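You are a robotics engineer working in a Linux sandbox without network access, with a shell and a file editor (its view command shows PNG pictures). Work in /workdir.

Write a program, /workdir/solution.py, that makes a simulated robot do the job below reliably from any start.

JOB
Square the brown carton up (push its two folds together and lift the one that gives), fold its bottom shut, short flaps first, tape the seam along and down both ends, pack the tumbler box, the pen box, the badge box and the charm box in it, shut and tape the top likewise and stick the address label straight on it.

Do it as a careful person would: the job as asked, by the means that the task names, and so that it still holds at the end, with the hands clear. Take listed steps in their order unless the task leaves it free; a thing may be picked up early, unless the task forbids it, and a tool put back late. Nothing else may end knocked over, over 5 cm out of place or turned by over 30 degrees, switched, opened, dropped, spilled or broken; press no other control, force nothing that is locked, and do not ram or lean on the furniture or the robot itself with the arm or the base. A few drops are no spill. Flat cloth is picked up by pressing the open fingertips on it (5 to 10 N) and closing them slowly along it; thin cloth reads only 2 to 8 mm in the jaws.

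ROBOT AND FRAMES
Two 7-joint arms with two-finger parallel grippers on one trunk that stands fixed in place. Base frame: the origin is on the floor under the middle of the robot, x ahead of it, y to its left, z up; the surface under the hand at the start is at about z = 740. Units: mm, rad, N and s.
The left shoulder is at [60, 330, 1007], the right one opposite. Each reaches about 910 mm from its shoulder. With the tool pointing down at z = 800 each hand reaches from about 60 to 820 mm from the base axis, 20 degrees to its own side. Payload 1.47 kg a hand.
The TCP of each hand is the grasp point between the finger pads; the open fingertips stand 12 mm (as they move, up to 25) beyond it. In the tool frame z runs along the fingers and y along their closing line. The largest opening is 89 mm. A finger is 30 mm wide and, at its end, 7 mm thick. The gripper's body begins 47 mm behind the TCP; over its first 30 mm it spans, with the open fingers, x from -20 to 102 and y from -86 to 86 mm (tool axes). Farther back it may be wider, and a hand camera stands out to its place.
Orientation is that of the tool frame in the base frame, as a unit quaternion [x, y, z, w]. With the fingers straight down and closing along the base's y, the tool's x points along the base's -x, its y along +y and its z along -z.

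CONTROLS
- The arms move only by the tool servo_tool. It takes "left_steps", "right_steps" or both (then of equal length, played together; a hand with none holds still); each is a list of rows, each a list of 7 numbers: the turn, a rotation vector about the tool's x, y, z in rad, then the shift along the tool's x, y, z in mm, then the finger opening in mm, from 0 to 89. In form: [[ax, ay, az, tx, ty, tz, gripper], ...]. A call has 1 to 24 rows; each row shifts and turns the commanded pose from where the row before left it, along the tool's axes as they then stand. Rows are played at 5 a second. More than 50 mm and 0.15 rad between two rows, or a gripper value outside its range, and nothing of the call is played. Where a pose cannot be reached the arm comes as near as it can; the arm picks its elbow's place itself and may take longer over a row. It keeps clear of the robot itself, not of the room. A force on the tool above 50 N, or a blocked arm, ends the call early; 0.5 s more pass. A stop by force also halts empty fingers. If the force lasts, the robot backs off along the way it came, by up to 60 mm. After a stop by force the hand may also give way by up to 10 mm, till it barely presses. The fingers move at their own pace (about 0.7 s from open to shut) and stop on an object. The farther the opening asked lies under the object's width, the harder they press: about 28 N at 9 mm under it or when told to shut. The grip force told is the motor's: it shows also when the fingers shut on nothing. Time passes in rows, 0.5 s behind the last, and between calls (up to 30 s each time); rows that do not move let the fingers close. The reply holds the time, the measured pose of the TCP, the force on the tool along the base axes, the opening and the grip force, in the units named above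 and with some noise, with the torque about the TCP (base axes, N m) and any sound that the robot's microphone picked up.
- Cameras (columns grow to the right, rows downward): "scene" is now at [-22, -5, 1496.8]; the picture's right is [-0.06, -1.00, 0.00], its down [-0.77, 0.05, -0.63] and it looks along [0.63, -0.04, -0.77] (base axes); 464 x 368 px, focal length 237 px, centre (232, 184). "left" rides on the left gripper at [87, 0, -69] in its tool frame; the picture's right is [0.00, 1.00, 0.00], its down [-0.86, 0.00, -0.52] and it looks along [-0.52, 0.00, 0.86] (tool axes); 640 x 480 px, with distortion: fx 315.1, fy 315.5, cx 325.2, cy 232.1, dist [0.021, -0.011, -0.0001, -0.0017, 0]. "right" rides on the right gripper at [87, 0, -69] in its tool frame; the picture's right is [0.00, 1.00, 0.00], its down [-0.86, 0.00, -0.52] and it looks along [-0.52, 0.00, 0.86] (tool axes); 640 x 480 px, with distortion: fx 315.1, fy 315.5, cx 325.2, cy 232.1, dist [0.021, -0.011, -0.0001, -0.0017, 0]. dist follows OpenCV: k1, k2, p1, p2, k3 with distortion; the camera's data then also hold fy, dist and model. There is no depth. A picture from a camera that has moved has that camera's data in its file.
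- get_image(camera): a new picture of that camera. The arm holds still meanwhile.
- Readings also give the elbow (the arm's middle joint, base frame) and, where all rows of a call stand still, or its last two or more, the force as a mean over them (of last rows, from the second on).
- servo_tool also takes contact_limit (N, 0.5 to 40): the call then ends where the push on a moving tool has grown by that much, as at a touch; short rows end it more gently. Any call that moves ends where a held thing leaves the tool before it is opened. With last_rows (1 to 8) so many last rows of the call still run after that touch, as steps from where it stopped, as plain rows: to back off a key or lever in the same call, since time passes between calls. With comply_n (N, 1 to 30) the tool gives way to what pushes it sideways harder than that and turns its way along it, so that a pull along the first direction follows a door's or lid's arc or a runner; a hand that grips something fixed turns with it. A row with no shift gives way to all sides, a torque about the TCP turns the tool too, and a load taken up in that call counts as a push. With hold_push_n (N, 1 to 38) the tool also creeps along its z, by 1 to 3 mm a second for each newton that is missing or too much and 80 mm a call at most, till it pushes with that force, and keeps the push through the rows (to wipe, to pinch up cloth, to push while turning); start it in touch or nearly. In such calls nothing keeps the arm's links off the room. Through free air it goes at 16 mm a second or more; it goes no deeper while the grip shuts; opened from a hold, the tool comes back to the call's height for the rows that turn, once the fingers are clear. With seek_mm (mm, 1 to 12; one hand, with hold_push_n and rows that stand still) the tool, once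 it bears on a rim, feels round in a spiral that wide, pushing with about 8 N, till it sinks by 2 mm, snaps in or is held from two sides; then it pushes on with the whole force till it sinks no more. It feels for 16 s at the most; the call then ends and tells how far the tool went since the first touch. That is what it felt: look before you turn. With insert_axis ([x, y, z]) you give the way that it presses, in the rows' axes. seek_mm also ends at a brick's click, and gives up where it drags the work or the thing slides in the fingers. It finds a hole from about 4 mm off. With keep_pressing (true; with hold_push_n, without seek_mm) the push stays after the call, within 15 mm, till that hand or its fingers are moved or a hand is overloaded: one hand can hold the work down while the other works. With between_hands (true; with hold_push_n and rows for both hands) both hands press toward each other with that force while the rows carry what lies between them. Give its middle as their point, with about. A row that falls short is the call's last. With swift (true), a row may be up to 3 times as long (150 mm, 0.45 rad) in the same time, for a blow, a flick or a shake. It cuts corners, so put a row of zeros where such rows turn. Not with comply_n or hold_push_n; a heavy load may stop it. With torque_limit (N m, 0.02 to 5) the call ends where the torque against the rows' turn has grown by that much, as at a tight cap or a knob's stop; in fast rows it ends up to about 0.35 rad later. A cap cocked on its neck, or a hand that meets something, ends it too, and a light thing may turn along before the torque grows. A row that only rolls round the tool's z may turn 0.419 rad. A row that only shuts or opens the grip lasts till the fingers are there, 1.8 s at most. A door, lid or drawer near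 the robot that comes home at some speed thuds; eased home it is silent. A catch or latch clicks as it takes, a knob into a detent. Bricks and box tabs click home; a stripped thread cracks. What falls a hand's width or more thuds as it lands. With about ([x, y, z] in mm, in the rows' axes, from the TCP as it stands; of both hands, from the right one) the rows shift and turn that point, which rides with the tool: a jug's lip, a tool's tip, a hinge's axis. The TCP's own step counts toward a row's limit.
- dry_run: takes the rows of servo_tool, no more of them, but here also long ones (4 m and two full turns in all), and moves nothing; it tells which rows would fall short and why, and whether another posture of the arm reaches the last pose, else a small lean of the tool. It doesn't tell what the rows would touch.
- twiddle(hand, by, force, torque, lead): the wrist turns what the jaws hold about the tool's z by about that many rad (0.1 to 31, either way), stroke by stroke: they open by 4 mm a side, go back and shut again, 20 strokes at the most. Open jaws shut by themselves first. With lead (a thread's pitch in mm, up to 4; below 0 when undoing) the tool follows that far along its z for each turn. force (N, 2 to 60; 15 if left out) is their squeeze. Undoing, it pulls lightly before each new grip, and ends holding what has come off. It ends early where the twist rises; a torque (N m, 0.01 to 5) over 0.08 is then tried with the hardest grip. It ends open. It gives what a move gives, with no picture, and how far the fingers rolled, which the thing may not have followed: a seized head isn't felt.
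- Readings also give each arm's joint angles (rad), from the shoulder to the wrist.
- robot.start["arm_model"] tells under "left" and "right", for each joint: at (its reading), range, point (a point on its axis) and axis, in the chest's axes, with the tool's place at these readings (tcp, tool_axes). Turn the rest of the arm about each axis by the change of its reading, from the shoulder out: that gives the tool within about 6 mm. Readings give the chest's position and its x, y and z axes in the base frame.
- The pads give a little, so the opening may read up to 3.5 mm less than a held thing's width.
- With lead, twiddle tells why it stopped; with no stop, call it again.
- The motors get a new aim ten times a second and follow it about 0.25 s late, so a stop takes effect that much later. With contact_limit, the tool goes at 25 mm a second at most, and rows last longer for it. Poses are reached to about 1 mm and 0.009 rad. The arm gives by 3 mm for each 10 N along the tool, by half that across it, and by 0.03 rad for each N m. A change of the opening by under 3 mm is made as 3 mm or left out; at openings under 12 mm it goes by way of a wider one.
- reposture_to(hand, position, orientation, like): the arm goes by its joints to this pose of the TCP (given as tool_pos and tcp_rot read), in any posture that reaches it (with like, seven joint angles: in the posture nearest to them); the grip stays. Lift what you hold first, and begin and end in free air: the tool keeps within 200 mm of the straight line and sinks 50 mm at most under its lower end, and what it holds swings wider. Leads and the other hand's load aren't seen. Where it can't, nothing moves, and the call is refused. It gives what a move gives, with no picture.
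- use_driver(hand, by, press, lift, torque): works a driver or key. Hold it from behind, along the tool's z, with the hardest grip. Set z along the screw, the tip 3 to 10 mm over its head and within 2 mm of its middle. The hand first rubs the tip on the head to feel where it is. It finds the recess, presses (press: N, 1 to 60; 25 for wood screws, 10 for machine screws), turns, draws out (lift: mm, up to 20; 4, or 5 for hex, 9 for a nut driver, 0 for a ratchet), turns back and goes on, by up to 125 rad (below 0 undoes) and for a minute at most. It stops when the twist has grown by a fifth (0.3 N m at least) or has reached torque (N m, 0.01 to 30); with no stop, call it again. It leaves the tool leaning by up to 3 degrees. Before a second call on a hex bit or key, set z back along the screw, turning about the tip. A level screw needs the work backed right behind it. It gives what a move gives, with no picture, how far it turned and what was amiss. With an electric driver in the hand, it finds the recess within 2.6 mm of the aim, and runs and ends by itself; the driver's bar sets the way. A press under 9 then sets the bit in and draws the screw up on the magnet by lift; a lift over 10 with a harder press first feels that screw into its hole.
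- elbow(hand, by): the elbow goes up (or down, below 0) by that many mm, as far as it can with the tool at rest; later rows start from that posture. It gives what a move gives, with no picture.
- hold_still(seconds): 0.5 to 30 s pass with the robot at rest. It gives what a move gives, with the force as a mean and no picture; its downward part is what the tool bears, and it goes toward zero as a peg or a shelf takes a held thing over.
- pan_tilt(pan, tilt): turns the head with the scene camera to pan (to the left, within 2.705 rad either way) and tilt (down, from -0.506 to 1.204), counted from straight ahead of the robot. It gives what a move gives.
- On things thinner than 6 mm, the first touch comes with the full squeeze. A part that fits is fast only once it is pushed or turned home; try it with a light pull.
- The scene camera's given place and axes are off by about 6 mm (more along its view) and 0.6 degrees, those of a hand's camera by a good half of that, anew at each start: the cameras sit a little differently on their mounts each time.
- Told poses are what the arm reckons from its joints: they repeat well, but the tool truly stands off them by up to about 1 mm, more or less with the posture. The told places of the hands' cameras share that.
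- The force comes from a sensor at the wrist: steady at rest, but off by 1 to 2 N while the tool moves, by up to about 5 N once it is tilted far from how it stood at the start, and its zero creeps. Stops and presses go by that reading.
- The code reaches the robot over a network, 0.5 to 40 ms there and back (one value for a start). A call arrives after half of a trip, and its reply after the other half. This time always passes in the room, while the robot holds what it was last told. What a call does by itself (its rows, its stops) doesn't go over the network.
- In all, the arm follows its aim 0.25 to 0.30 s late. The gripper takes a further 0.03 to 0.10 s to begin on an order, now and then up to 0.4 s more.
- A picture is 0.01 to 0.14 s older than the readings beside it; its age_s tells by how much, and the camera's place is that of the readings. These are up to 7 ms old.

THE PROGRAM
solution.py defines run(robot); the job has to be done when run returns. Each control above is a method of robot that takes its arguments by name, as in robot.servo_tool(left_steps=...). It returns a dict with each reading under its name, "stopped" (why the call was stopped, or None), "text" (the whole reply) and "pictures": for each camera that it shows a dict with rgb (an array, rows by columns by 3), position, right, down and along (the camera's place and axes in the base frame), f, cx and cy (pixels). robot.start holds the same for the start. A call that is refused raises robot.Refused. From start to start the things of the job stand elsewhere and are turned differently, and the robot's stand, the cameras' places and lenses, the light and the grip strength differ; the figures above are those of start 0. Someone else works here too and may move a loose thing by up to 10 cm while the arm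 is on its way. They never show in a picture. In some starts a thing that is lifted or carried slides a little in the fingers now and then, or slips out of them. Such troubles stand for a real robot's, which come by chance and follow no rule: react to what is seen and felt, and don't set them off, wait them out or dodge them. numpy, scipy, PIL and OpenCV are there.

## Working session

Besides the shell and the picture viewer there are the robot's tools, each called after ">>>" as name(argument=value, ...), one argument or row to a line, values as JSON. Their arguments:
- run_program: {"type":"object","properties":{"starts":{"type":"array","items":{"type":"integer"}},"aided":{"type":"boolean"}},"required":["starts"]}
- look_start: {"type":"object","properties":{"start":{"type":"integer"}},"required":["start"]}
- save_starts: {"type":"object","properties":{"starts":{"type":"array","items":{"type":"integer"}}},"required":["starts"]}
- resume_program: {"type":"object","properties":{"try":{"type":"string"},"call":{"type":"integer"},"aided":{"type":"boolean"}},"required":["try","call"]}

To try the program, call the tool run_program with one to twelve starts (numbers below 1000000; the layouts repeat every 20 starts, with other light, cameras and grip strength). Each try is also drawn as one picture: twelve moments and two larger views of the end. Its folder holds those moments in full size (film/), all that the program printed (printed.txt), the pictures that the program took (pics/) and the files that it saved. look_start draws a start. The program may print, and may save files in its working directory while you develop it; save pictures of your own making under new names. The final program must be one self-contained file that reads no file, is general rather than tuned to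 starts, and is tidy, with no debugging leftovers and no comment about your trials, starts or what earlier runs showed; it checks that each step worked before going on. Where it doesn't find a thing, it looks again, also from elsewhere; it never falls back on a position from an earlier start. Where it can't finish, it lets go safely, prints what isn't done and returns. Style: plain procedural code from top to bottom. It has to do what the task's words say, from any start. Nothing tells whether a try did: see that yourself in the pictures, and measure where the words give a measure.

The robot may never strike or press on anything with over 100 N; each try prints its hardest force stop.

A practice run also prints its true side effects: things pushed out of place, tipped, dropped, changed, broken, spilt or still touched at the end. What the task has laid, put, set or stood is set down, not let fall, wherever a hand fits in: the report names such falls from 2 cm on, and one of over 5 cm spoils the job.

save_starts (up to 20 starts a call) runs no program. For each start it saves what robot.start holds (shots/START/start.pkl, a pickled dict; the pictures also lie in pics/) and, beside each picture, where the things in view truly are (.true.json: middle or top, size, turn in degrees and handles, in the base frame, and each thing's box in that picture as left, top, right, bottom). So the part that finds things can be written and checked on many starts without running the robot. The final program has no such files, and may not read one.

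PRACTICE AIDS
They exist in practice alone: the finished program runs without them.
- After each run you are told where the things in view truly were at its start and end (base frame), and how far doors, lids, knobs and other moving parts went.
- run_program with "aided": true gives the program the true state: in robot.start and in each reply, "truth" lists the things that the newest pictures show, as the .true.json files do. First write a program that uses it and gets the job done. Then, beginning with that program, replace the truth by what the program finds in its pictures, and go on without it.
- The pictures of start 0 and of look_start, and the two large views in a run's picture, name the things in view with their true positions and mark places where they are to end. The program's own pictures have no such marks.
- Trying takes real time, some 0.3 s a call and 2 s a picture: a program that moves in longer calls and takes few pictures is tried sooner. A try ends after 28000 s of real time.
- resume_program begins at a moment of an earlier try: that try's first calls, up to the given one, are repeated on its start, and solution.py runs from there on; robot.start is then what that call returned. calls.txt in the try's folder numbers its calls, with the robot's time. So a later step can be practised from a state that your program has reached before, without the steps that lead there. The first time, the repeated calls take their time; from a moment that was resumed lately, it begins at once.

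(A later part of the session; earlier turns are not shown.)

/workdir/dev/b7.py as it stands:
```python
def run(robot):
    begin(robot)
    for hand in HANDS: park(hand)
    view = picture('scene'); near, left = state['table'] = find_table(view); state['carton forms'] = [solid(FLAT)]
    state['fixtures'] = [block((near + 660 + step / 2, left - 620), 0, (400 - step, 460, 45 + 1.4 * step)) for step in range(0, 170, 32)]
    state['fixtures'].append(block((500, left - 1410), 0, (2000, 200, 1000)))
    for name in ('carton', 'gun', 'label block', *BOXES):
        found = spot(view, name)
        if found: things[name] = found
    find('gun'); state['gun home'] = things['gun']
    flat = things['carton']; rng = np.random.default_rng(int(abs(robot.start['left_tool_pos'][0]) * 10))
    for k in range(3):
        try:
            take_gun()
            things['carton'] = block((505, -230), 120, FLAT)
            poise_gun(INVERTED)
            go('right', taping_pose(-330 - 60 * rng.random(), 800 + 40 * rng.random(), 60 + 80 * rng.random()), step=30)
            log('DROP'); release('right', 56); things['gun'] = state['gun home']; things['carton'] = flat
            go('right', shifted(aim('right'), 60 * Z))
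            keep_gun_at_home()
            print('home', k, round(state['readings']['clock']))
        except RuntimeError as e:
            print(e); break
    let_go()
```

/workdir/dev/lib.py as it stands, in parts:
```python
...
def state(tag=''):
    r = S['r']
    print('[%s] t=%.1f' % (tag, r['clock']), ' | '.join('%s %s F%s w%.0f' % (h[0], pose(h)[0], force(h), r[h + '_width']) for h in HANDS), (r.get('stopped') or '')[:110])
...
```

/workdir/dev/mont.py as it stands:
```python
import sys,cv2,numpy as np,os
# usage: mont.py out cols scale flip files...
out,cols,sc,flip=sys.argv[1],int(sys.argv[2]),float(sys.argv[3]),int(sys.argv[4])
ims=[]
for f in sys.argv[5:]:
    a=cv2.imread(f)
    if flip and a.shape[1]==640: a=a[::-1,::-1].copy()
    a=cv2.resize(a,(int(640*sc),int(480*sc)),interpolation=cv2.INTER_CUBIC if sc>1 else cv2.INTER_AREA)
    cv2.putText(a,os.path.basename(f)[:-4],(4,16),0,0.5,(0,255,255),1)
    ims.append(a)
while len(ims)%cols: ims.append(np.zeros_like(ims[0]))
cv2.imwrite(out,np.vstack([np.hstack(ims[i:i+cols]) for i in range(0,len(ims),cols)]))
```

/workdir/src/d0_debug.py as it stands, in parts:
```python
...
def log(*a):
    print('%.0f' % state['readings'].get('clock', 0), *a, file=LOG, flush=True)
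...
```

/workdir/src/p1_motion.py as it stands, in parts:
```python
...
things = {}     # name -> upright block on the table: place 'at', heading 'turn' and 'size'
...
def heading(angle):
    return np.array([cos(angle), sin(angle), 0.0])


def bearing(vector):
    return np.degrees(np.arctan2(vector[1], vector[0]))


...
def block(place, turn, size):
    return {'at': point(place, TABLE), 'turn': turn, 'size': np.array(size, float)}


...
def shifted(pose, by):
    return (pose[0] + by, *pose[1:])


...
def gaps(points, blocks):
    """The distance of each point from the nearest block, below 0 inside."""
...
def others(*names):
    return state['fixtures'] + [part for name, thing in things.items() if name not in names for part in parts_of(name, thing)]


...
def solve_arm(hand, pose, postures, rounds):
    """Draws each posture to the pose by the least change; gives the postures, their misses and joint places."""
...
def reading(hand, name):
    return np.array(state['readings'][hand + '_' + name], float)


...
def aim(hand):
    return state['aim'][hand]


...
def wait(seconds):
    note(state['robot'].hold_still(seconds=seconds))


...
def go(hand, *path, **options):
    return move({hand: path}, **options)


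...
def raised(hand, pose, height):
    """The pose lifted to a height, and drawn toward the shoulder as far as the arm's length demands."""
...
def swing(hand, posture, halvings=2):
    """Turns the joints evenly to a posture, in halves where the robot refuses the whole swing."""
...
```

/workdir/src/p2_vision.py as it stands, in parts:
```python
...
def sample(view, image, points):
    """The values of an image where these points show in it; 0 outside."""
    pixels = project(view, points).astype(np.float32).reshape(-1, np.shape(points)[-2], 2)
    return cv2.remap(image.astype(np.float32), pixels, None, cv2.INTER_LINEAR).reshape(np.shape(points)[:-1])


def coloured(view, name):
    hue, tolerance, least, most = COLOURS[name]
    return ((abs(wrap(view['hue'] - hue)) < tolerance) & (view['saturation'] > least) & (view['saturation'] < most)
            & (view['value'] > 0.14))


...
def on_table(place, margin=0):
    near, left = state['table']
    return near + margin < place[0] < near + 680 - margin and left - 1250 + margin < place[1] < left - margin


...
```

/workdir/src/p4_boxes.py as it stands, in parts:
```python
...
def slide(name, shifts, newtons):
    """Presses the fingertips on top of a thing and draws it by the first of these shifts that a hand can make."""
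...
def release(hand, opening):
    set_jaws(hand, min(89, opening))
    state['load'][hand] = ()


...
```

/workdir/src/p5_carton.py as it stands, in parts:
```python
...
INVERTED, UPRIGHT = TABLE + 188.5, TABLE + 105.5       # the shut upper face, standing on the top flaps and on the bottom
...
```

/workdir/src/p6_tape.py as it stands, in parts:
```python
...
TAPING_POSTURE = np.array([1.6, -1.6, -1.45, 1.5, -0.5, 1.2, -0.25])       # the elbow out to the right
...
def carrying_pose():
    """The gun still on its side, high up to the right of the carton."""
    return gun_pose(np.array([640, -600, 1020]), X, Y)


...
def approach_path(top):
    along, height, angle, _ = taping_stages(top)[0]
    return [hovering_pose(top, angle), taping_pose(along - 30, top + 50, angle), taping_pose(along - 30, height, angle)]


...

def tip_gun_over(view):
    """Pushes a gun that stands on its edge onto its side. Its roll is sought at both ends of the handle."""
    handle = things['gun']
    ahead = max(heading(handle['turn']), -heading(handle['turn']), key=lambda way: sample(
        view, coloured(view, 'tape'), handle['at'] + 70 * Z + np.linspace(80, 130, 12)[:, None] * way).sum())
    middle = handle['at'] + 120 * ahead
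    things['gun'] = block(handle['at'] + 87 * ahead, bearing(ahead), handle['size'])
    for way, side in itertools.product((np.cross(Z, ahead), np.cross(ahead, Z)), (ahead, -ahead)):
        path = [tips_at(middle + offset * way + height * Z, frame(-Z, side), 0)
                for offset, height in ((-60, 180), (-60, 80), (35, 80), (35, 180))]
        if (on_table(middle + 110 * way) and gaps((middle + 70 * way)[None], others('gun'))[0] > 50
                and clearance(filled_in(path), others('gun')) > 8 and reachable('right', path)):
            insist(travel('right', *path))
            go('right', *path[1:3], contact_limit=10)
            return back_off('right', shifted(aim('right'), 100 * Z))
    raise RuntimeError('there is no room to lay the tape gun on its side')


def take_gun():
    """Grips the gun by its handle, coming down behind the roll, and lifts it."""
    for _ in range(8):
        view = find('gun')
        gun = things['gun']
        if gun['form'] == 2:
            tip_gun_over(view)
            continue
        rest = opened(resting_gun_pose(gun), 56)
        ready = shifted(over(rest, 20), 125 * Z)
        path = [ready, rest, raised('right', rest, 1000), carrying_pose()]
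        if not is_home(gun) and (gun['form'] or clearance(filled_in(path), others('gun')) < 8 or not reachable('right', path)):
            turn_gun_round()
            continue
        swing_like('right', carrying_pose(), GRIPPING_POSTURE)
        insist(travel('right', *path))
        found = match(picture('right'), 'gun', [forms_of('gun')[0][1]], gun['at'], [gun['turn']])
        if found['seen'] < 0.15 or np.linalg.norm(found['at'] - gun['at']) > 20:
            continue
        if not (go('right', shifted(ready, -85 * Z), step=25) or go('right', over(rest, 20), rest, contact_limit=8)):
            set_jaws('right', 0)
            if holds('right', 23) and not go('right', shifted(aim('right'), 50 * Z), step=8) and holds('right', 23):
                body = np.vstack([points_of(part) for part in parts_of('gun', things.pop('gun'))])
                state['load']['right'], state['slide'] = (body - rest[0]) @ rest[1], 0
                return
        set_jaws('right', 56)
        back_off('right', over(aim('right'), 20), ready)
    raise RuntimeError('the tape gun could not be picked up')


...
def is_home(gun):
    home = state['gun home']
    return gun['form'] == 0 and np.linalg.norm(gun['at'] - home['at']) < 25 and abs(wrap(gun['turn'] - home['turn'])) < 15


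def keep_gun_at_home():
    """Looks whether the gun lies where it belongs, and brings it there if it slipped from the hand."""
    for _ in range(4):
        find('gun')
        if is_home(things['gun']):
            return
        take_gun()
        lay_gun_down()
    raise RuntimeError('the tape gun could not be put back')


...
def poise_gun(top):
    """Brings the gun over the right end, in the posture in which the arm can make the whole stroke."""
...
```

```bash
cd /workdir; cat src/p5_carton.py src/p7_label.py
```

```text
# ---------------------------------------------------------------- squaring the carton up

STAND_TURN, WORK_TURN = 92, 120
INVERTED, UPRIGHT = TABLE + 188.5, TABLE + 105.5       # the shut upper face, standing on the top flaps and on the bottom


def fixed_things():
    return others('carton', *BOXES)


def erecting_pose(carton, hand, angle, squeeze, sink=0):
    """The left fingertips push the fold that stays down; the right ones lift the other fold, then pull its corner over."""
    along = heading(carton['turn'])
    lean = np.clip(angle - 25, 0, 48) if hand == 'left' else np.clip((angle - 20) * 0.6, 0, 38)
    axes = frame(-Z * cos(lean) - along * sin(lean), heading(carton['turn'] - 90))
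    inward = -SIDE[hand] * (along * cos(lean) - Z * sin(lean))
    fold = 208 - 170 * (1 - cos(min(angle, 90)))
    if hand == 'left':
        height = np.interp(angle, [10, 25], [-0.3, 2.4]) + 14 * sin(lean)
        bulge = (3.5 - max(0, height - 3.5) * cos(angle)) / sin(angle) if angle > 25 else 0
        return carton['at'] + (fold - squeeze + bulge) * along + height * Z - 7 * inward - 25 * axes[:, 2], axes, 0
    corner = (fold - 240 - 170 * cos(angle) - 3.5 * sin(angle) + squeeze) * along + (5 + 170 * sin(angle) - sink) * Z
    return carton['at'] + corner - 12 * inward - 15.5 * axes[:, 2], axes, 0


def erecting_path(carton, hand):
    path = [erecting_pose(carton, hand, angle, 0) for angle in (2, 30, 60, 90) + (110, 130) * (hand == 'right')]
    first = erecting_pose(carton, hand, 2, -10)
    return [shifted(first, 50 * Z), first] + path


def squeeze_pose(hand, place, turn, roll, pitch, half):
    """The open fingertips bear on an end wall, half from the place; roll is about the line between the hands."""
    outward = SIDE[hand] * heading(turn)
    up = spin(heading(turn), roll) @ Z
    axes = frame(-outward * cos(pitch) - up * sin(pitch), up)
    return place + half * outward - 22.5 * axes[:, 2] + 12 * np.sign(pitch) * (up - axes[:, 0]), axes, 45


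def squeezing_path(hand, stages):
    """A hand's whole way: from beside the carton, through the stages, and off it again."""
    first, last = (shifted(squeeze_pose(hand, *stage, 150), 15 * Z) for stage in (stages[0], stages[-1]))
    return [first, *[squeeze_pose(hand, *stage, 115) for stage in stages], last]


def air_place():
    return point(state['work place'] + [-35, 10, 0], TABLE + 215)


def standing_stages(place, turn):
    """A quarter turn that stands the lying tube on its top flaps; it is gripped 29.5 mm off its middle."""
    goal = point(state['work place'] + 29.5 * heading(STAND_TURN - 90) - 20 * X, TABLE + 136)
    return ([(point(place, TABLE + height), turn, -40, 25) for height in (118, 190)]
            + [(air_place(), STAND_TURN, roll, 25) for roll in (-40, -10, 20, 50)]
            + [(goal + height * Z, STAND_TURN, 50, 25) for height in (60, 0)])


def swivelling_stages(place, turn, grip=136):
    """Turns the standing carton to the heading in which both arms can work on it."""
    return [(point(at, TABLE + grip + height), toward, 0, 35) for at, height, toward in (
        (place, 0, turn), (place, 30, turn), (state['work place'], 30, WORK_TURN), (state['work place'], 0, WORK_TURN))]


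def flipping_stages(place, turn):
    """A half turn from the top flaps onto the taped bottom."""
    goal = point(state['work place'], TABLE + 73)
    return ([(point(place, TABLE + height), turn, 180, -35) for height in (116, 166)]
            + [(air_place(), 100, roll, np.interp(roll, [0, 40, 140, 180], [35, 20, -20, -35])) for roll in range(180, -1, -10)]
            + [(goal + height * Z, WORK_TURN, 0, 35) for height in (80, 0)])


def room_at_work_place():
    """Points that the carton and the hands take up low over the table at the work place."""
    place = state['work place']
    flip = flipping_stages(place, WORK_TURN)
    ends = [flip[0], flip[-1], standing_stages(place, WORK_TURN)[-1]]
    hands = swept([squeeze_pose(hand, *stage, half) for hand in HANDS for stage in ends for half in (115, 150)])
    return np.vstack([hands, points_of(block(place, WORK_TURN, (LENGTH + 20, WIDTH + 20, 187))),
                      points_of(block(place - 20 * X, STAND_TURN, (LENGTH + 20, WIDTH + 20, 187))),
                      points_of(block(air_place(), 100, (LENGTH, 160, 30))) + 35 * Z])


def choose_work_place():
    costs = {}
    for x in range(470, 571, 10):
        for y in range(-260, -149, 10):
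            state['work place'] = point((x, y), TABLE)
            room = gaps(room_at_work_place(), fixed_things()).min()
            too_far = stretch('right', squeeze_pose('right', point((x, y), INVERTED + 50), WORK_TURN, 0, 42, 150)) - 690
            costs[x, y] = np.hypot(x - 505, y + 230) + 10 * max(0, 25 - room, too_far, state['table'][0] + 125 - x)
    state['work place'] = point(min(costs, key=costs.get), TABLE)


def tube_of(carton):
    return carton['at'] - 95 * heading(carton['turn'])


def room_for_erecting(carton):
    grips = [squeeze_pose(hand, *standing_stages(tube_of(carton), carton['turn'])[0], half) for hand in HANDS for half in (115, 150)]
    return swept(filled_in(erecting_path(carton, 'left')) + filled_in(erecting_path(carton, 'right')) + grips)


def can_erect(carton, margin):
    stages = standing_stages(tube_of(carton), carton['turn'])
    return (gaps(room_for_erecting(carton), fixed_things()).min() > 3
            and all(on_table(erecting_pose(carton, hand, 2, 0)[0], 20) and reachable(hand, erecting_path(carton, hand), margin)
                    and reachable(hand, squeezing_path(hand, stages), margin) for hand in HANDS))


def dragging_paths(way):
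    """For each hand, the poses of fingertips that press on the flat carton all the way, as far apart as can be."""
    choices = {hand: [] for hand in HANDS}
    for hand in HANDS:
        for local in [np.array([a, b, 8]) for a in range(-180, 181, 60) for b in range(-110, 111, 55)]:
            places = [stage['at'] + spin(Z, stage['turn']) @ local for stage in way]
            side = unit(point(np.mean(places, axis=0) - shoulder(hand), 0))
            path = [tips_on(place, Z, frame(-Z + 0.45 * side, side), 0) for place in places]
            if (all(on_table(place, 25) and 320 < stretch(hand, pose) < 670 for place, pose in zip(places, path))
                    and clearance(path, fixed_things()) > 15):
                choices[hand].append(path)
    pairs = [(min(a[0][1] - b[0][1] for a, b in zip(left, right)), left, right) for left in choices['left'] for right in choices['right']]
    pairs = [pair for pair in pairs if pair[0] > 150]
    best = max(pairs, key=lambda pair: np.linalg.norm(pair[1][0][0] - pair[2][0][0]), default=None)
    return best and dict(zip(HANDS, best[1:]))


def plan_drag(carton):
    """The shortest slide and turn to a place where the carton can be squared up, else a part of that turn."""
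    near = state['table'][0]
    turns = sorted({carton['turn'] + np.clip(wrap(turn - carton['turn']), -70, 70) for turn in range(70, 121, 10)})
    goals = [block((x, y), turn, FLAT) for x in np.arange(near + 130, near + 280, 20) for y in range(-360, -139, 20) for turn in turns]
    goals.sort(key=lambda goal: np.linalg.norm(goal['at'] - carton['at']) + 2 * abs(goal['turn'] - carton['turn']))
    room = min(15, gaps(points_of(carton), fixed_things()).min() - 1)
    for margin, goal in itertools.product((0.15, 0.1), goals):
        way = [block(carton['at'] + share * (goal['at'] - carton['at']), carton['turn'] + share * (goal['turn'] - carton['turn']), FLAT)
               for share in np.linspace(0, 1, 9)]
        if gaps(np.vstack([points_of(stage) for stage in way]), fixed_things()).min() < room:
            continue
        paths = dragging_paths(way)
        if paths and (abs(goal['turn'] - 95) > 30 or all(can_erect(dict(goal, turn=goal['turn'] + more), margin) for more in (8, -8, 0))):
            return way, paths
    raise RuntimeError('the flat carton cannot be brought within reach of both hands')


def line_up_carton():
    """Clears the room for the work, and drags the flat carton round if it lies badly for the two hands."""
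    for drags in range(6):
        carton = things['carton']
        if can_erect(carton, 0.08 if drags else 0.15):
            clear_work_room(np.vstack([room_at_work_place(), room_for_erecting(carton), points_of(carton)]))
            return
        way, paths = plan_drag(carton)
        clear_work_room(np.vstack([room_at_work_place(), room_for_erecting(way[-1]), *map(points_of, way)]))
        for hand in HANDS:
            insist(travel(hand, shifted(paths[hand][0], 30 * Z), *paths[hand]))
        for hand in HANDS:
            bear_down(hand, paths[hand][0], 13)
        move({hand: [shifted(pose, aim(hand)[0] - paths[hand][0][0]) for pose in paths[hand]] for hand in HANDS}, step=10)
        for hand in HANDS:
            back_off(hand, shifted(aim(hand), 100 * Z))
        find_flat_carton()
    raise RuntimeError('the flat carton could not be lined up')


def lying_form(angle):
    """The tube on its long wall, with its short walls raised by that angle."""
    shift = -170 * cos(angle) * X
    bottom = cuboid((LENGTH, 272, 0)) - shift / 2
    return (LENGTH + abs(shift[0]), 272, WIDTH), [(np.vstack([bottom, bottom + shift + WIDTH * sin(angle) * Z]), 1)]


def raise_fold(carton):
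    """Pushes the two folds together and lifts the right one; False if it did not come up."""
    def pose_of(hand, *stage):
        return erecting_pose(carton, hand, *stage)
    for hand in HANDS:
        insist(travel(hand, *erecting_path(carton, hand)))
    stopped = (both(pose_of, (2, -10), contact_limit=10)
               or both(pose_of, (2, 8), (2.5, 16), (3.5, 16), (5, 15), (7, 13), (10, 10), (14, 7), (20, 5), step=4))
    if not stopped and force('right') @ heading(carton['turn']) < -2.5:
        return not both(pose_of, *[(angle, 4 if angle < 70 else 3) for angle in range(30, 91, 10)], step=12)
    for hand in HANDS:
        away = 20 * SIDE[hand] * heading(carton['turn']) + 20 * (hand == 'left') * Z
        back_off(hand, shifted(aim(hand), away), shifted(aim(hand), away + 120 * Z))
    return False


def square_up():
    for _ in range(4):
        line_up_carton()
        carton = things['carton']
        find_flat_carton()
        if np.linalg.norm(things['carton']['at'] - carton['at']) < 15:
            carton = things['carton']
            if raise_fold(carton):
                break
            find_flat_carton()
    else:
        raise RuntimeError('the carton did not open')
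    along = heading(carton['turn'])
    things['carton'] = block(tube_of(carton), carton['turn'], (LENGTH, 272, WIDTH))
    go('right', erecting_pose(carton, 'right', 90, 3, 3))
    back_off('left', shifted(aim('left'), 10 * along + 25 * Z), shifted(aim('left'), 110 * along + 200 * Z))
    go('right', *[erecting_pose(carton, 'right', angle, 1, 3) for angle in (100, 110, 120, 129)], step=10)
    wait(15)       # the creases take a set while they are bent past square
    go('right', *[erecting_pose(carton, 'right', angle, -2, -2) for angle in range(120, 69, -10)], step=12)
    back_off('right', shifted(aim('right'), 60 * Z - 50 * along))
    state['carton forms'] = [lying_form(angle) for angle in (85, 50, 10)]
    find('carton')
    things['carton']['turn'] = 90 + wrap(things['carton']['turn'] - 90, 180)
    if things['carton']['form']:
        raise RuntimeError('the carton did not stay square')


def persist(step, *arguments):
    """Runs a step on the carton. If it fails with the carton standing, looks at it anew and runs the step again."""
    for attempts_left in (2, 1, 0):
        try:
            return step(*arguments)
        except RuntimeError as trouble:
            if not attempts_left or state.get('carton held'):
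                raise
            print('A step is tried again: %s.' % trouble)
        for hand in HANDS:
            back_off(hand, shifted(aim(hand), 100 * Z))
        find_carton()


def turn_carton(stages_from, form):
    """Squeezes the carton between both hands, carries it through the stages and sets it down."""
    def pose_of(hand, stage, half=115, height=0):
        return shifted(squeeze_pose(hand, *stage, half), height * Z)
    stages = stages_from(things['carton']['at'], things['carton']['turn'])
    for hand in HANDS:
        insist(travel(hand, *squeezing_path(hand, stages)))
    stopped = both(pose_of, (stages[0], 140)) or both(pose_of, (stages[0],), step=4)
    if stopped or min(SIDE[hand] * force(hand) @ heading(stages[0][1]) for hand in HANDS) < 7:
        release_carton()
        raise RuntimeError('the hands found no hold on the carton')
    state['carton held'] = True
    insist(both(pose_of, *[(stage,) for stage in stages[1:-1]], (stages[-1], 115, 18), step=20, twist=5))
    both(pose_of, (stages[-1], 115, -4), step=2, contact_limit=4)
    release_carton()
    state['carton forms'] = [form]
    things['carton'] = block(*stages[-1][:2], form[0])


def release_carton():
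    line = unit(point(aim('left')[0] - aim('right')[0], 0))
    for distance, step in ((14, 3), (22, 20)):
        move({hand: [shifted(aim(hand), distance * SIDE[hand] * line)] for hand in HANDS}, step=step)
    state['carton held'] = False


def find_carton():
    view = find('carton')
    things['carton']['turn'] = WORK_TURN + wrap(things['carton']['turn'] - WORK_TURN, 180)
    return view


def open_form(height, filling):
    """The carton with its upper flaps standing; what shows inside it, up to the height filling, does not count."""
    return (LENGTH, WIDTH, height), [(cuboid((LENGTH - 6, WIDTH - 6, height)), 1), (cuboid((LENGTH - 7, WIDTH - 7, filling)), 0)]


def stand_carton():
    persist(turn_carton, standing_stages, open_form(271, 0))
    things['carton']['at'] = state['work place'] - 20 * X
    persist(turn_carton, swivelling_stages, open_form(271, 0))
    find_carton()
    true_up_camera()


def flip_carton():
    persist(turn_carton, flipping_stages, open_form(188, 60))
    find_carton()


# ---------------------------------------------------------------- folding the flaps

def pitched(outward, pitch):
    """Tool axes for a hand that comes from outward, pointing down by pitch, with its camera up."""
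    return frame(-outward * cos(pitch) - Z * sin(pitch), Z * cos(pitch) - outward * sin(pitch))


def fold_short_flaps(top):
    """Both hands bend the short flaps past level and hold them there, so that they stay low."""
    def pose_of(hand, angle, gap=0):
        outward = SIDE[hand] * heading(things['carton']['turn'])
        along, normal = Z * cos(angle) - outward * sin(angle), outward * cos(angle) + Z * sin(angle)
        place = in_carton(121.7 * SIDE[hand], 0, top - 5.5) + 55 * along + (1.75 + gap) * normal
        return tips_on(place, normal, pitched(outward, np.interp(angle, [0, 90, 135], [42, 50, 62])), 50)
    for hand in HANDS:
        insist(travel(hand, *[pose_of(hand, *stage) for stage in ((0, 25), (0,), (45,), (90,), (110,), (50,), (40, 100))]))
    stopped = both(pose_of, (0, 5)) or both(pose_of, *[(angle,) for angle in range(10, 91, 10)], step=12)
    down = not stopped and all(force(hand)[2] < 14 for hand in HANDS)
    if down:
        both(pose_of, (100,), (110,), step=5, contact_limit=8)
        wait(12)
    both(pose_of, *[(angle, 3) for angle in range(100, 49, -10)], step=12)
    both(pose_of, (40, 100))
    if not down:
        raise RuntimeError('the short flaps would not go down')


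def edge_pose(hand, top, angle, lift=0):
    """The fingertips bear on the free edge of a long flap: the left ones on the near flap, the right ones on the far one."""
    along, across = heading(things['carton']['turn']), heading(things['carton']['turn'] - 90)
    place, lean = (100, -0.65) if hand == 'left' else (-40, 0.2)
    depth = np.interp(angle, [0, 3, 8, 20, 30, 45, 60, 90], [2.5, 5, 7, 7, 5, 3.2, 2.5, 2])
    edge = in_carton(place, -SIDE[hand] * (86.7 - 85 * sin(angle) + 1.75 * cos(angle)), top - 1.8 + 85 * cos(angle) + 1.75 * sin(angle))
    return tips_on(edge + (lift - depth) * Z, Z, frame(-Z + lean * along, across), 0)


def fold_long_flaps(top):
    """While the right hand keeps the short flaps down, the left folds the near flap; then the right folds the far one."""
    angles = (0, 3, 8, 14, 20, 30, 45, 60, 75, 90)
    paths = {hand: [edge_pose(hand, top, 0, 15)] + [edge_pose(hand, top, angle) for angle in angles] for hand in HANDS}
    keep_down = [(in_carton(0, 35, top + height), frame(-Z, heading(things['carton']['turn'] - 90)), 89) for height in (125, 50, 1.5)]
    insist(travel('right', *keep_down, keep_down[0], *paths['right']))
    insist(travel('left', *paths['left']))
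    insist(go('right', keep_down[1]) or go('right', keep_down[2], step=8))
    for hand in HANDS:
        insist(go(hand, *paths[hand], step=6))
        if force(hand)[2] > 15:
            raise RuntimeError('a long flap would not go down')
        if hand == 'left':
            back_off('right', opened(keep_down[0], 40), edge_pose('right', top, 0, 25))
        wait(5)
        back_off(hand, *[edge_pose(hand, top, angle, 6) for angle in (80, 65, 50, 40)], edge_pose(hand, top, 40, 70))


def folded_form(top):
    """The carton with its long flaps sprung half open again."""
    height = top - TABLE
    flaps = [np.vstack([cuboid((240, 0, 0), (0, 87 * side), height), cuboid((240, 0, 0), (0, 20 * side), height + 52)])
             for side in (-1, 1)]
    return (LENGTH, WIDTH, height + 60), [(part, 1) for part in [cuboid((LENGTH, WIDTH, height - 2))] + flaps]


def fold_flaps(top):
    persist(fold_short_flaps, top)
    persist(fold_long_flaps, top)
    state['carton forms'] = [folded_form(top)]
    find_carton()


def centre_carton(top):
    """Brings the folded carton back to the work place if it has been pushed off it."""
    carton = things['carton']
    if np.linalg.norm(carton['at'] - state['work place']) > 14 or abs(carton['turn'] - WORK_TURN) > 4:
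        persist(turn_carton, lambda *placing: swivelling_stages(*placing, 136 if top == INVERTED else 73), folded_form(top))
        find_carton()


# ---------------------------------------------------------------- the label

PINCHING_POSTURE = np.array([0.8, 0.6, -0.2, 2.3, -2.4, 1.3, 1.5])       # the wrist above the level hand


def pinch_pose(tips, pointing, pitch, camera_side, opening):
    """The jaws one above the other, with the fingers pointing that way and down by pitch."""
    axes = frame(heading(pointing) * cos(pitch) - Z * sin(pitch), heading(pointing + 90 * camera_side))
    return tips - 25 * axes[:, 2], axes, opening


def laying_pose(camera_side, height, pitch, back=0, opening=0):
    return pinch_pose(in_carton(42 + back, 41, UPRIGHT + height), things['carton']['turn'] - 180, pitch, camera_side, opening)


def take_label():
    """Pinches the end of the label that stands out over its block; gives the side on which the camera then is."""
    for _ in range(4):
        find('label block')
        stand = things['label block']
        pointing = wrap(stand['turn'], 180)
        end = stand['at'] + 90 * Z - 42 * heading(pointing)
        paths = {side: [pinch_pose(end - back * heading(pointing), pointing, 0, side, 24) for back in (50, 0)] for side in (-1, 1)}
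        sides = [side for side in paths if clearance(paths[side], others('label block')) > 10 and reachable('left', paths[side])]
        if not sides:
            break
        ready, pinch = paths[sides[0]]
        make_way('left', ready)
        take_posture('left', ready, PINCHING_POSTURE)
        if travel('left', ready, pinch) or go('left', pinch, step=10, contact_limit=6):
            back_off('left', shifted(aim('left'), -30 * heading(pointing)))
            continue
        set_jaws('left', 0)
        go('left', opened(shifted(pinch, 50 * Z), 0), step=5)
        state['load']['left'] = np.array([[x, y, 125] for x in (-38, 38) for y in (-50, 50)])
        return sides[0]
    raise RuntimeError('the label could not be taken')


def label_on_carton():
    """Where the label lies on the carton, seen from above, or None."""
    view = look('right', in_carton(0, 0, UPRIGHT), 280)
    top_face, label = ([(cuboid((*size, 0), foot=UPRIGHT - TABLE), 1)] for size in ((LENGTH - 4, WIDTH - 4), LABEL))
    view['value'] *= silhouette(view, top_face, things['carton']['at'], things['carton']['turn'])      # the table is white too
    found = match(view, 'label', [label], in_carton(0, 41, TABLE), [things['carton']['turn']])
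    return found if found['seen'] > 0.3 and gaps(found['at'][None] + Z, [things['carton']])[0] < 0 else None


def lay_label(side):
    """Lowers the label till its free end lies on the carton, and draws the jaws off its other end."""
    make_way('left', laying_pose(side, 100, 38))
    insist(travel('left', laying_pose(side, 100, 38), laying_pose(side, 16, 38), laying_pose(side, 16, 42, 50)))
    insist(go('left', laying_pose(side, 16, 38), step=8))
    go('left', laying_pose(side, 17, 42, 0, 10))
    go('left', laying_pose(side, 17, 42, 50, 10), step=5)
    state['load']['left'] = ()
    back_off('left', shifted(aim('left'), 80 * Z))


def rub_label(label):
    """Presses it on all over, from its middle outward."""
    lengthwise = heading(things['carton']['turn'] + wrap(label['turn'] - things['carton']['turn'], 180))
    poses = [tips_on(point(label['at'] + along * lengthwise, UPRIGHT), Z, pitched(lengthwise, 65), opening)
             for opening in (14, 50) for along in (0, -24, -48, 24, 48)]
    make_way('left', *poses)
    insist(travel('left', shifted(poses[0], 15 * Z), *poses))
    for pose in poses:
        insist(go('left', shifted(pose, 15 * Z)))
        bear_down('left', shifted(pose, -3 * Z), 9)
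        back_off('left', shifted(pose, 15 * Z))
    back_off('left', shifted(aim('left'), 80 * Z))


def stick_label():
    for _ in range(3):
        lay_label(take_label())
        label = label_on_carton()
        if label:
            rub_label(label)
            label = label_on_carton()
            if not label or abs(wrap(label['turn'] - things['carton']['turn'], 90)) > 6:
                raise RuntimeError('the label does not lie straight on the carton')
            return
    raise RuntimeError('the label did not stay on the carton')
```

```bash
cd /workdir; for s in 100 101 104 105 106 109 114 115; do echo "=== $s"; grep -E "DROP|SPOT.*gun|RAISED|== (tip_gun|turn_gun|flip_gun|slide)" runs/055_start$s/log.txt | cut -c1-170 | tail -9; done
```

```text
=== 100
192 DROP
200 SPOT v14 gun [ 695.6 -553.5] 116.5 form 0 UNCLEAR true [696.0, -556.0, 789.0] 122.0
204 SPOT v15 gun [ 744.  -626.5] 121.4 form 2 clear true [696.0, -556.0, 789.0] 122.0
207 SPOT v16 gun [ 744.8 -624.2] 118.5 form 2 clear true [696.0, -556.0, 789.0] 122.0
213 SPOT v17 gun [ 744.2 -627.1] 121.6 form 2 clear true [696.0, -556.0, 789.0] 122.0
213 == tip_gun_over
213 RAISED tip_gun_over RuntimeError('there is no room to lay the tape gun on its side') 
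213 RAISED take_gun RuntimeError('there is no room to lay the tape gun on its side') 
213 RAISED keep_gun_at_home RuntimeError('there is no room to lay the tape gun on its side') 
=== 101
68 SPOT v10 gun [ 702.  -589.7] 289.1 form 0 UNCLEAR true [673.0, -535.0, 827.0] 124.0
68 SPOT v11 gun [ 834.7 -677.7] 135.9 form 2 clear true [673.0, -535.0, 827.0] 124.0
72 SPOT v12 gun [ 646.  -527.8] -92.6 form 2 clear true [673.0, -535.0, 827.0] 124.0
75 SPOT v13 gun [ 722.2 -578. ] 115.2 form 0 UNCLEAR true [673.0, -535.0, 827.0] 124.0
79 SPOT v14 gun [ 684.7 -573. ] 107.3 form 2 clear true [673.0, -535.0, 827.0] 124.0
79 == tip_gun_over
79 RAISED tip_gun_over RuntimeError('there is no room to lay the tape gun on its side') 
79 RAISED take_gun RuntimeError('there is no room to lay the tape gun on its side') 
79 RAISED keep_gun_at_home RuntimeError('there is no room to lay the tape gun on its side') 
=== 104
132 SPOT v24 gun [ 644.8 -532.2] 60.1 form 2 clear true [696.0, -523.0, 827.0] 92.0
135 SPOT v25 gun [ 728.8 -628.3] 267.0 form 0 clear true [696.0, -523.0, 827.0] 92.0
140 SPOT v26 gun [ 693.9 -538.4] 72.7 form 2 clear true [696.0, -523.0, 827.0] 92.0
144 SPOT v27 gun [ 690.8 -613.5] 258.2 form 0 clear true [696.0, -523.0, 827.0] 92.0
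149 SPOT v28 gun [ 801.5 -512.7] -35.7 form 2 UNCLEAR true [696.0, -523.0, 827.0] 92.0
154 SPOT v29 gun [ 634.  -588.6] 75.9 form 2 clear true [696.0, -523.0, 827.0] 92.0
158 SPOT v30 gun [ 735.  -584.6] 277.8 form 0 UNCLEAR true [696.0, -523.0, 827.0] 92.0
164 SPOT v31 gun [ 665.4 -597.8] 252.6 form 0 clear true [696.0, -523.0, 827.0] 92.0
164 RAISED keep_gun_at_home RuntimeError('the gun was not found') 
=== 105
105 SPOT v11 gun [ 709.1 -674.7] -8.8 form 2 clear true [629.0, -650.0, 789.0] 166.0
108 SPOT v12 gun [ 710.5 -670.9] -14.6 form 2 clear true [629.0, -650.0, 789.0] 166.0
108 == tip_gun_over
129 SPOT v13 gun [ 702.9 -720.2] 6.4 form 2 clear true [619.0, -719.0, 789.0] -178.0
131 SPOT v14 gun [ 701.8 -714.6] 181.1 form 2 clear true [619.0, -719.0, 789.0] -178.0
131 == tip_gun_over
131 RAISED tip_gun_over RuntimeError('there is no room to lay the tape gun on its side') 
131 RAISED take_gun RuntimeError('there is no room to lay the tape gun on its side') 
131 RAISED keep_gun_at_home RuntimeError('there is no room to lay the tape gun on its side') 
=== 106
259 SPOT v22 gun [ 684.9 -670.5] 183.8 form 2 clear true [599.0, -669.0, 789.0] 180.0
262 SPOT v23 gun [ 684.2 -666.3] -0.3 form 2 clear true [599.0, -669.0, 789.0] 180.0
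262 == tip_gun_over
284 SPOT v24 gun [ 688.9 -715.3] 197.8 form 2 clear true [604.0, -736.0, 789.0] -166.0
286 SPOT v25 gun [ 687.5 -711. ] 12.5 form 2 clear true [604.0, -736.0, 789.0] -166.0
286 == tip_gun_over
286 RAISED tip_gun_over RuntimeError('there is no room to lay the tape gun on its side') 
286 RAISED take_gun RuntimeError('there is no room to lay the tape gun on its side') 
286 RAISED keep_gun_at_home RuntimeError('there is no room to lay the tape gun on its side') 
=== 109
18 SPOT v03 gun [ 537.7 -658.3] -6.3 form 0 clear true [533.0, -657.0, 769.0] -7.0
48 DROP
52 SPOT v05 gun [ 734.2 -687.5] 84.0 form 2 UNCLEAR true [716.0, -608.0, 789.0] 95.0
56 SPOT v06 gun [ 726.6 -690.5] 94.8 form 2 clear true [716.0, -608.0, 789.0] 95.0
59 SPOT v07 gun [ 726.1 -690.5] 95.6 form 2 clear true [716.0, -608.0, 789.0] 95.0
59 == tip_gun_over
59 RAISED tip_gun_over RuntimeError('there is no room to lay the tape gun on its side') 
59 RAISED take_gun RuntimeError('there is no room to lay the tape gun on its side') 
59 RAISED keep_gun_at_home RuntimeError('there is no room to lay the tape gun on its side') 
=== 114
15 SPOT v03 gun [ 627.9 -594.8] 10.5 form 0 clear true [624.0, -591.0, 769.0] 10.0
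43 DROP
47 SPOT v05 gun [ 791.9 -667.1] -59.8 form 2 UNCLEAR true [732.0, -597.0, 789.0] 126.0
52 SPOT v06 gun [ 785.7 -664.8] -54.2 form 2 clear true [732.0, -597.0, 789.0] 126.0
54 SPOT v07 gun [ 784.4 -663.5] 125.2 form 2 clear true [732.0, -597.0, 789.0] 126.0
54 == tip_gun_over
54 RAISED tip_gun_over RuntimeError('there is no room to lay the tape gun on its side') 
54 RAISED take_gun RuntimeError('there is no room to lay the tape gun on its side') 
54 RAISED keep_gun_at_home RuntimeError('there is no room to lay the tape gun on its side') 
=== 115
15 SPOT v03 gun [ 477.8 -550.9] 10.3 form 0 clear true [474.0, -541.0, 769.0] 10.0
42 DROP
46 SPOT v05 gun [ 742.8 -555.4] -35.3 form 1 UNCLEAR true [688.0, -487.0, 789.0] 131.0
51 SPOT v06 gun [ 744.9 -558. ] 130.7 form 2 clear true [688.0, -487.0, 789.0] 131.0
53 SPOT v07 gun [ 745.5 -558.7] 129.7 form 2 clear true [688.0, -487.0, 789.0] 131.0
53 == tip_gun_over
53 RAISED tip_gun_over RuntimeError('there is no room to lay the tape gun on its side') 
53 RAISED take_gun RuntimeError('there is no room to lay the tape gun on its side') 
53 RAISED keep_gun_at_home RuntimeError('there is no room to lay the tape gun on its side') 
```

```bash
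cd /workdir; cat dev/world.py; cat dev/off.py | head -60; cat src/mk.sh; cat dev/all.sh
```

```text
exec(open('off.py').read())
def world(s):
    v = load(s); T = truth(s); near, left = state['table']
    for h in HANDS: state['readings'][h + '_tool_pos'] = [330, 520 * SIDE[h] - 60, 1020]
    state['fixtures'] = [block((near + 660 + step / 2, left - 620), 0, (400 - step, 460, 45 + 1.4 * step)) for step in range(0, 170, 32)]
    for n in BOXES: things[n] = dict(block(T[n]['centre'], T[n]['yaw'], BOXES[n]), form=0)
    c = T.get('brown carton'); things['carton'] = block(np.array(c['centre']) + 85 * heading(c['yaw']), c['yaw'] + 180, FLAT) if c else spot(v, 'carton')
    if not c: things['carton']['turn'] = 90 + wrap(things['carton']['turn'] - 90, 180)
    c = T.get('address label') or T['label block']; things['label block'] = block(c['centre'], c['yaw'] + 90, (117, 104, 92))
    things['gun'] = block((678, -653), -4, (310, 126, 60)) if s == 3 else spot(v, 'gun')
    if s == 9: things['gun'] = block((570, -680), 0, (310, 126, 60))
import json, glob, sys, time, pickle, os
for f in sorted(glob.glob('/workdir/src/p[1-8]_*.py')): exec(open(f).read())
np.set_printoptions(precision=1, suppress=True, linewidth=200)
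def shot(p):
    c = json.load(open(p[:-4] + '.json')); c['rgb'] = cv2.imread(p)[..., ::-1].copy(); return c
class Fake:
    def get_image(self, camera): return {'pictures': {camera: self.s}}
def load(s):
    r = Fake(); r.start = pickle.load(open(f'/workdir/shots/{s % 20}/start.pkl', 'rb')); begin(r)
    v = view_of(f'/workdir/shots/{s % 20}/pics/000_scene.png', 'scene'); state['table'] = find_table(v); state['carton forms'] = [solid(FLAT)]; return v
def view_of(p, cam):
    state['robot'].s = shot(p); return picture(cam)
def hand_from_camera(p, hand):
    c = shot(p); C = np.column_stack([[0, 1, 0], [-0.8554, 0, -0.518], [-0.518, 0, 0.8554]])
    R = np.column_stack([c['right'], c['down'], c['along']]) @ C.T
    state['readings'][hand + '_tool_pos'] = c['position'] - R @ CAMERA_AT; state['readings'][hand + '_tcp_rot'] = Rotation.from_matrix(R).as_quat()
    state['readings'][HANDS[hand == 'left'] + '_tool_pos'] = [330, -520 * SIDE[hand] - 60, 1020]
def truth(s):
    return {t['name']: t for f in glob.glob('/workdir/shots/%d/pics/*.true.json' % s) for t in json.load(open(f))['things']}
def overlay(v, shape, at, turn, im=None):
    if im is None: im = np.clip(cv2.cvtColor(cv2.merge([v['hue'], v['saturation'], v['value']]), cv2.COLOR_HSV2BGR) * 200, 0, 255).astype(np.uint8)
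    m = silhouette(v, shape, at, turn); im[cv2.morphologyEx(m, cv2.MORPH_GRADIENT, np.ones((2, 2))) > 0] = (0, 0, 255); return im
#!/bin/bash
cd /workdir/src; cat "$@" > ../solution.py; python3 -m py_compile ../solution.py; python3 undefined.py ../solution.py; date
#!/bin/bash
cd /workdir/dev; export OMP_NUM_THREADS=1; (python3 fake.py 0 1 2 3 4 5 6 7 8 9 > ../tmp/f0.txt 2>&1 &  python3 fake.py 10 11 12 13 14 15 16 17 18 19 > ../tmp/f1.txt 2>&1; wait); cat ../tmp/f0.txt ../tmp/f1.txt | sed 's/The carton is packed, taped and labelled./OK/; s/Not done.*//; s/the \(left\|right\) arm/\1/g; s/change_posture/cp/g' | grep -v "^   sim" | cut -c1-400
```

```bash
cd /workdir; python3 dev/mont.py tmp/m.png 3 0.8 0 runs/055_start100/v17.png runs/055_start101/v14.png runs/055_start104/v26.png runs/055_start105/v12.png runs/055_start105/v14.png runs/055_start115/v07.png; grep -A14 "== tip_gun_over" runs/055_start105/log.txt | cut -c1-200 | head -30; grep -A8 "== tip_gun_over" runs/055_start106/log.txt | cut -c1-200 | head -12
```

```text
59 == tip_gun_over
65 travel<tip_gun_over r [ 734 -476  944] F[-0.1 -0.2 -0.3] w0.0  
74 tip_gun_over<take_gun r [ 657 -532  845] F[0.7 0.9 0. ] w0.0  
76 back_off<tip_gun_over r [ 658 -533  945] F[ 0.1 -0.6 -0.6] w0.0  
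80 travel<look r [ 657 -522 1031] F[ 0.2 -1.3 -0.6] w88.7  
80 SPOT v09 gun [ 727.5 -640.1] 151.9 form 2 clear true [660.0, -589.0, 789.0] 147.0
83 travel<look r [ 679 -619 1031] F[ 0.2 -0.9 -0.3] w88.7  
83 SPOT v10 gun [ 730.  -635.4] 146.3 form 2 clear true [660.0, -589.0, 789.0] 147.0
83 == tip_gun_over
89 travel<tip_gun_over r [ 661 -520  946] F[-0.1 -0.5 -0.1] w0.0  
98 tip_gun_over<take_gun r [ 607 -599  846] F[ 0.3 -0.6  0.1] w0.0  
100 back_off<tip_gun_over r [ 609 -599  946] F[ 0.3 -0.4 -0.5] w0.0  
105 travel<look r [ 608 -568 1032] F[-0.1 -0.4  0. ] w88.4  
105 SPOT v11 gun [ 709.1 -674.7] -8.8 form 2 clear true [629.0, -650.0, 789.0] 166.0
108 travel<look r [ 663 -650 1032] F[ 0.3 -0.2 -0.1] w88.4  
108 SPOT v12 gun [ 710.5 -670.9] -14.6 form 2 clear true [629.0, -650.0, 789.0] 166.0
108 == tip_gun_over
113 change_posture<change_posture r [ 609 -582  945] F[ 0.2 -0.4 -0.5] w0.0  
113 POSTURE right [ 1.8 -0.8 -1.9  1.4 -0.9  1.1  0.5] [ 0.4  1.  -1.4  1.4  0.9  1.5  2.5] 
122 tip_gun_over<take_gun r [ 586 -675  846] F[ 0.4 -0.2 -0.5] w0.0  
124 back_off<tip_gun_over r [ 586 -674  945] F[ 0.1 -0.7 -0.2] w0.0  
129 travel<look r [ 581 -623 1032] F[ 0.2 -0.9 -0.7] w88.7  
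129 SPOT v13 gun [ 702.9 -720.2] 6.4 form 2 clear true [619.0, -719.0, 789.0] -178.0
131 travel<look r [ 658 -693 1033] F[-0.3 -0.6  0.4] w88.7  
131 SPOT v14 gun [ 701.8 -714.6] 181.1 form 2 clear true [619.0, -719.0, 789.0] -178.0
131 == tip_gun_over
131 RAISED tip_gun_over RuntimeError('there is no room to lay the tape gun on its side') 
131 RAISED take_gun RuntimeError('there is no room to lay the tape gun on its side') 
131 RAISED keep_gun_at_home RuntimeError('there is no room to lay the tape gun on its side') 
131 == let_go
187 == tip_gun_over
193 travel<tip_gun_over r [ 715 -440  944] F[-0.1  0.1 -0.2] w0.0  
201 tip_gun_over<take_gun r [ 639 -498  845] F[0.2 0.6 0. ] w0.0  
203 back_off<tip_gun_over r [ 638 -499  944] F[-0.4 -0.1 -0.4] w0.0  
208 travel<look r [ 637 -490 1031] F[-0.3  0.   1.1] w88.7  
208 SPOT v18 gun [ 709.2 -602.3] -30.9 form 2 clear true [642.0, -554.0, 789.0] 145.0
211 travel<look r [ 661 -581 1031] F[-0.1 -0.1  0.6] w88.7  
211 SPOT v19 gun [ 711.7 -599.5] -36.6 form 2 clear true [642.0, -554.0, 789.0] 145.0
211 == tip_gun_over
218 travel<tip_gun_over r [ 651 -478  944] F[-0.2  0.2 -0.4] w0.0  
226 tip_gun_over<take_gun r [ 594 -554  844] F[ 0.4  0.9 -0.8] w0.0  
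229 back_off<tip_gun_over r [ 594 -556  944] F[-0.1  0.  -0.3] w0.0  
```

View /workdir/tmp/m.png

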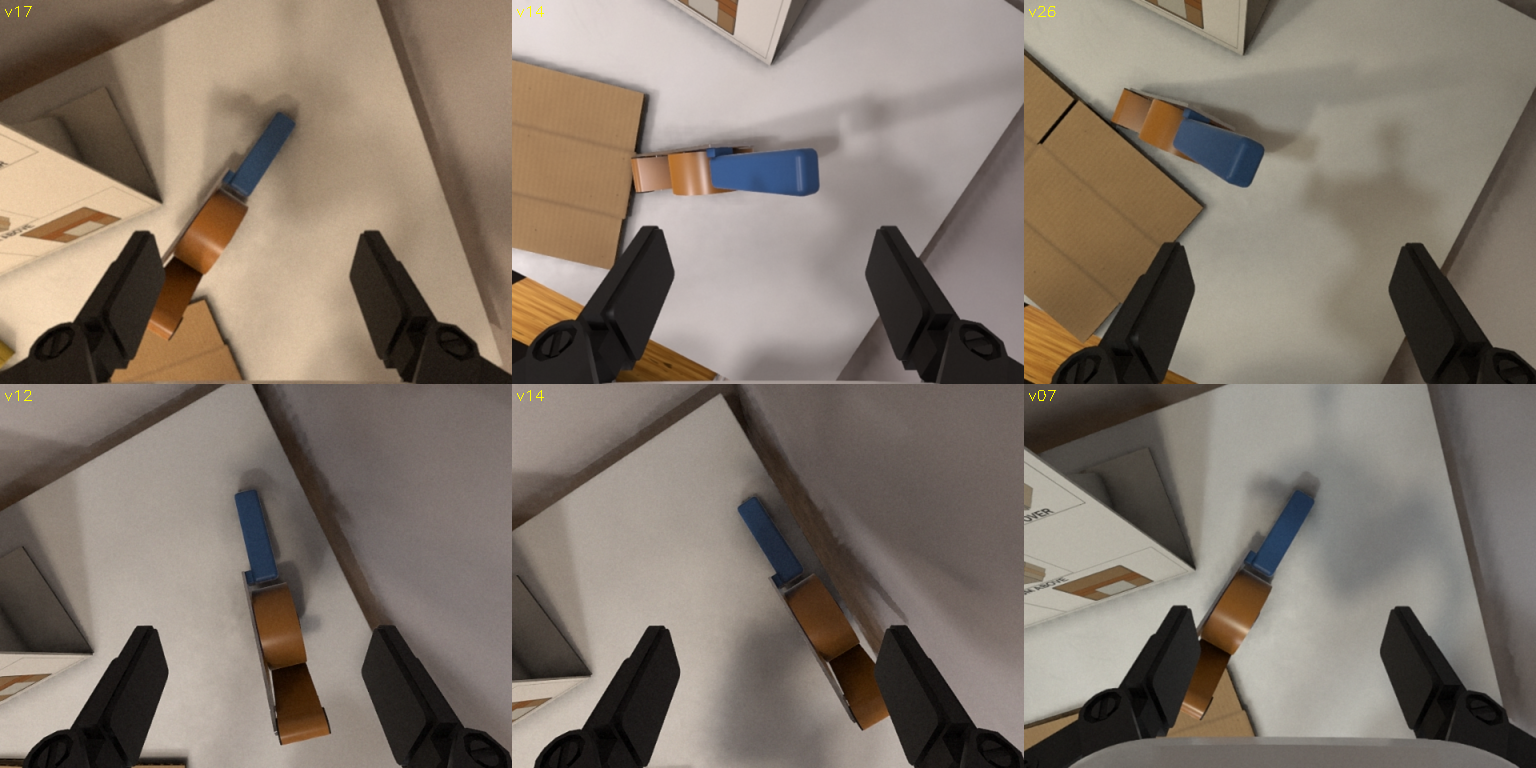

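```bash
cd /workdir; cp -r src tmp/src_055; python3 - <<'E'
import re
p='src/p6_tape.py'; s=open(p).read()
a=s.index('def tip_gun_over'); b=s.index('def take_gun')
s=s[:a]+'''def tip_gun_over(view):
    """Draws a gun that stands on its edge over by the top of its roll, which is sought at both ends of the handle."""
    handle = things['gun']
    ahead = max(heading(handle['turn']), -heading(handle['turn']), key=lambda way: sample(
        view, coloured(view, 'tape'), handle['at'] + 70 * Z + np.linspace(80, 130, 12)[:, None] * way).sum())
    middle = handle['at'] + 115 * ahead
    for way in (np.cross(ahead, Z), np.cross(Z, ahead)):
        if on_table(middle + 90 * way) and gaps((middle + 70 * way + 20 * Z)[None], others('gun'))[0] > 15:
            things['gun'] = block(middle + 14 * way, bearing(ahead), (100, 30, 108))
            return slide('gun', [65 * way - 9 * Z], 8)
    raise RuntimeError('there is no room to lay the tape gun on its side')


'''+s[b:]
open(p,'w').write(s)
p='dev/b7.py'; s=open(p).read()
a=s.index("            poise_gun(INVERTED)"); b=s.index("            keep_gun_at_home()")
s=s[:a]+'''            if k == 1:
                poise_gun(INVERTED)
                go('right', shifted(aim('right'), np.array([0, -120 - 60 * rng.random(), 0])), step=30)
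            else:
                go('right', raised('right', aim('right'), 1000), carrying_pose(), step=30)
                entry = shifted(approach_path(INVERTED)[0], np.array([0, -120, 0]))
                q = solve_arm('right', entry, TAPING_POSTURE[None], 30)[0][0]; share = 0.2 + 0.7 * rng.random()
                swing('right', (1 - share) * reading('right', 'joint angles') + share * q)
            log('DROP'); release('right', 56); wait(1); things['gun'] = state['gun home']; things['carton'] = flat
            go('right', shifted(aim('right'), 30 * Z))
'''+s[b:]
s=s.replace("print(e); break","print(e)\n            if 'gun' not in things or not is_home(things['gun']): break")
open(p,'w').write(s)
E
cd src; ./mk.sh p[1-8]_*.py d0_debug.py ../dev/b7.py
```

```text
undefined Spy line 1974
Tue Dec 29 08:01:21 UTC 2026
```

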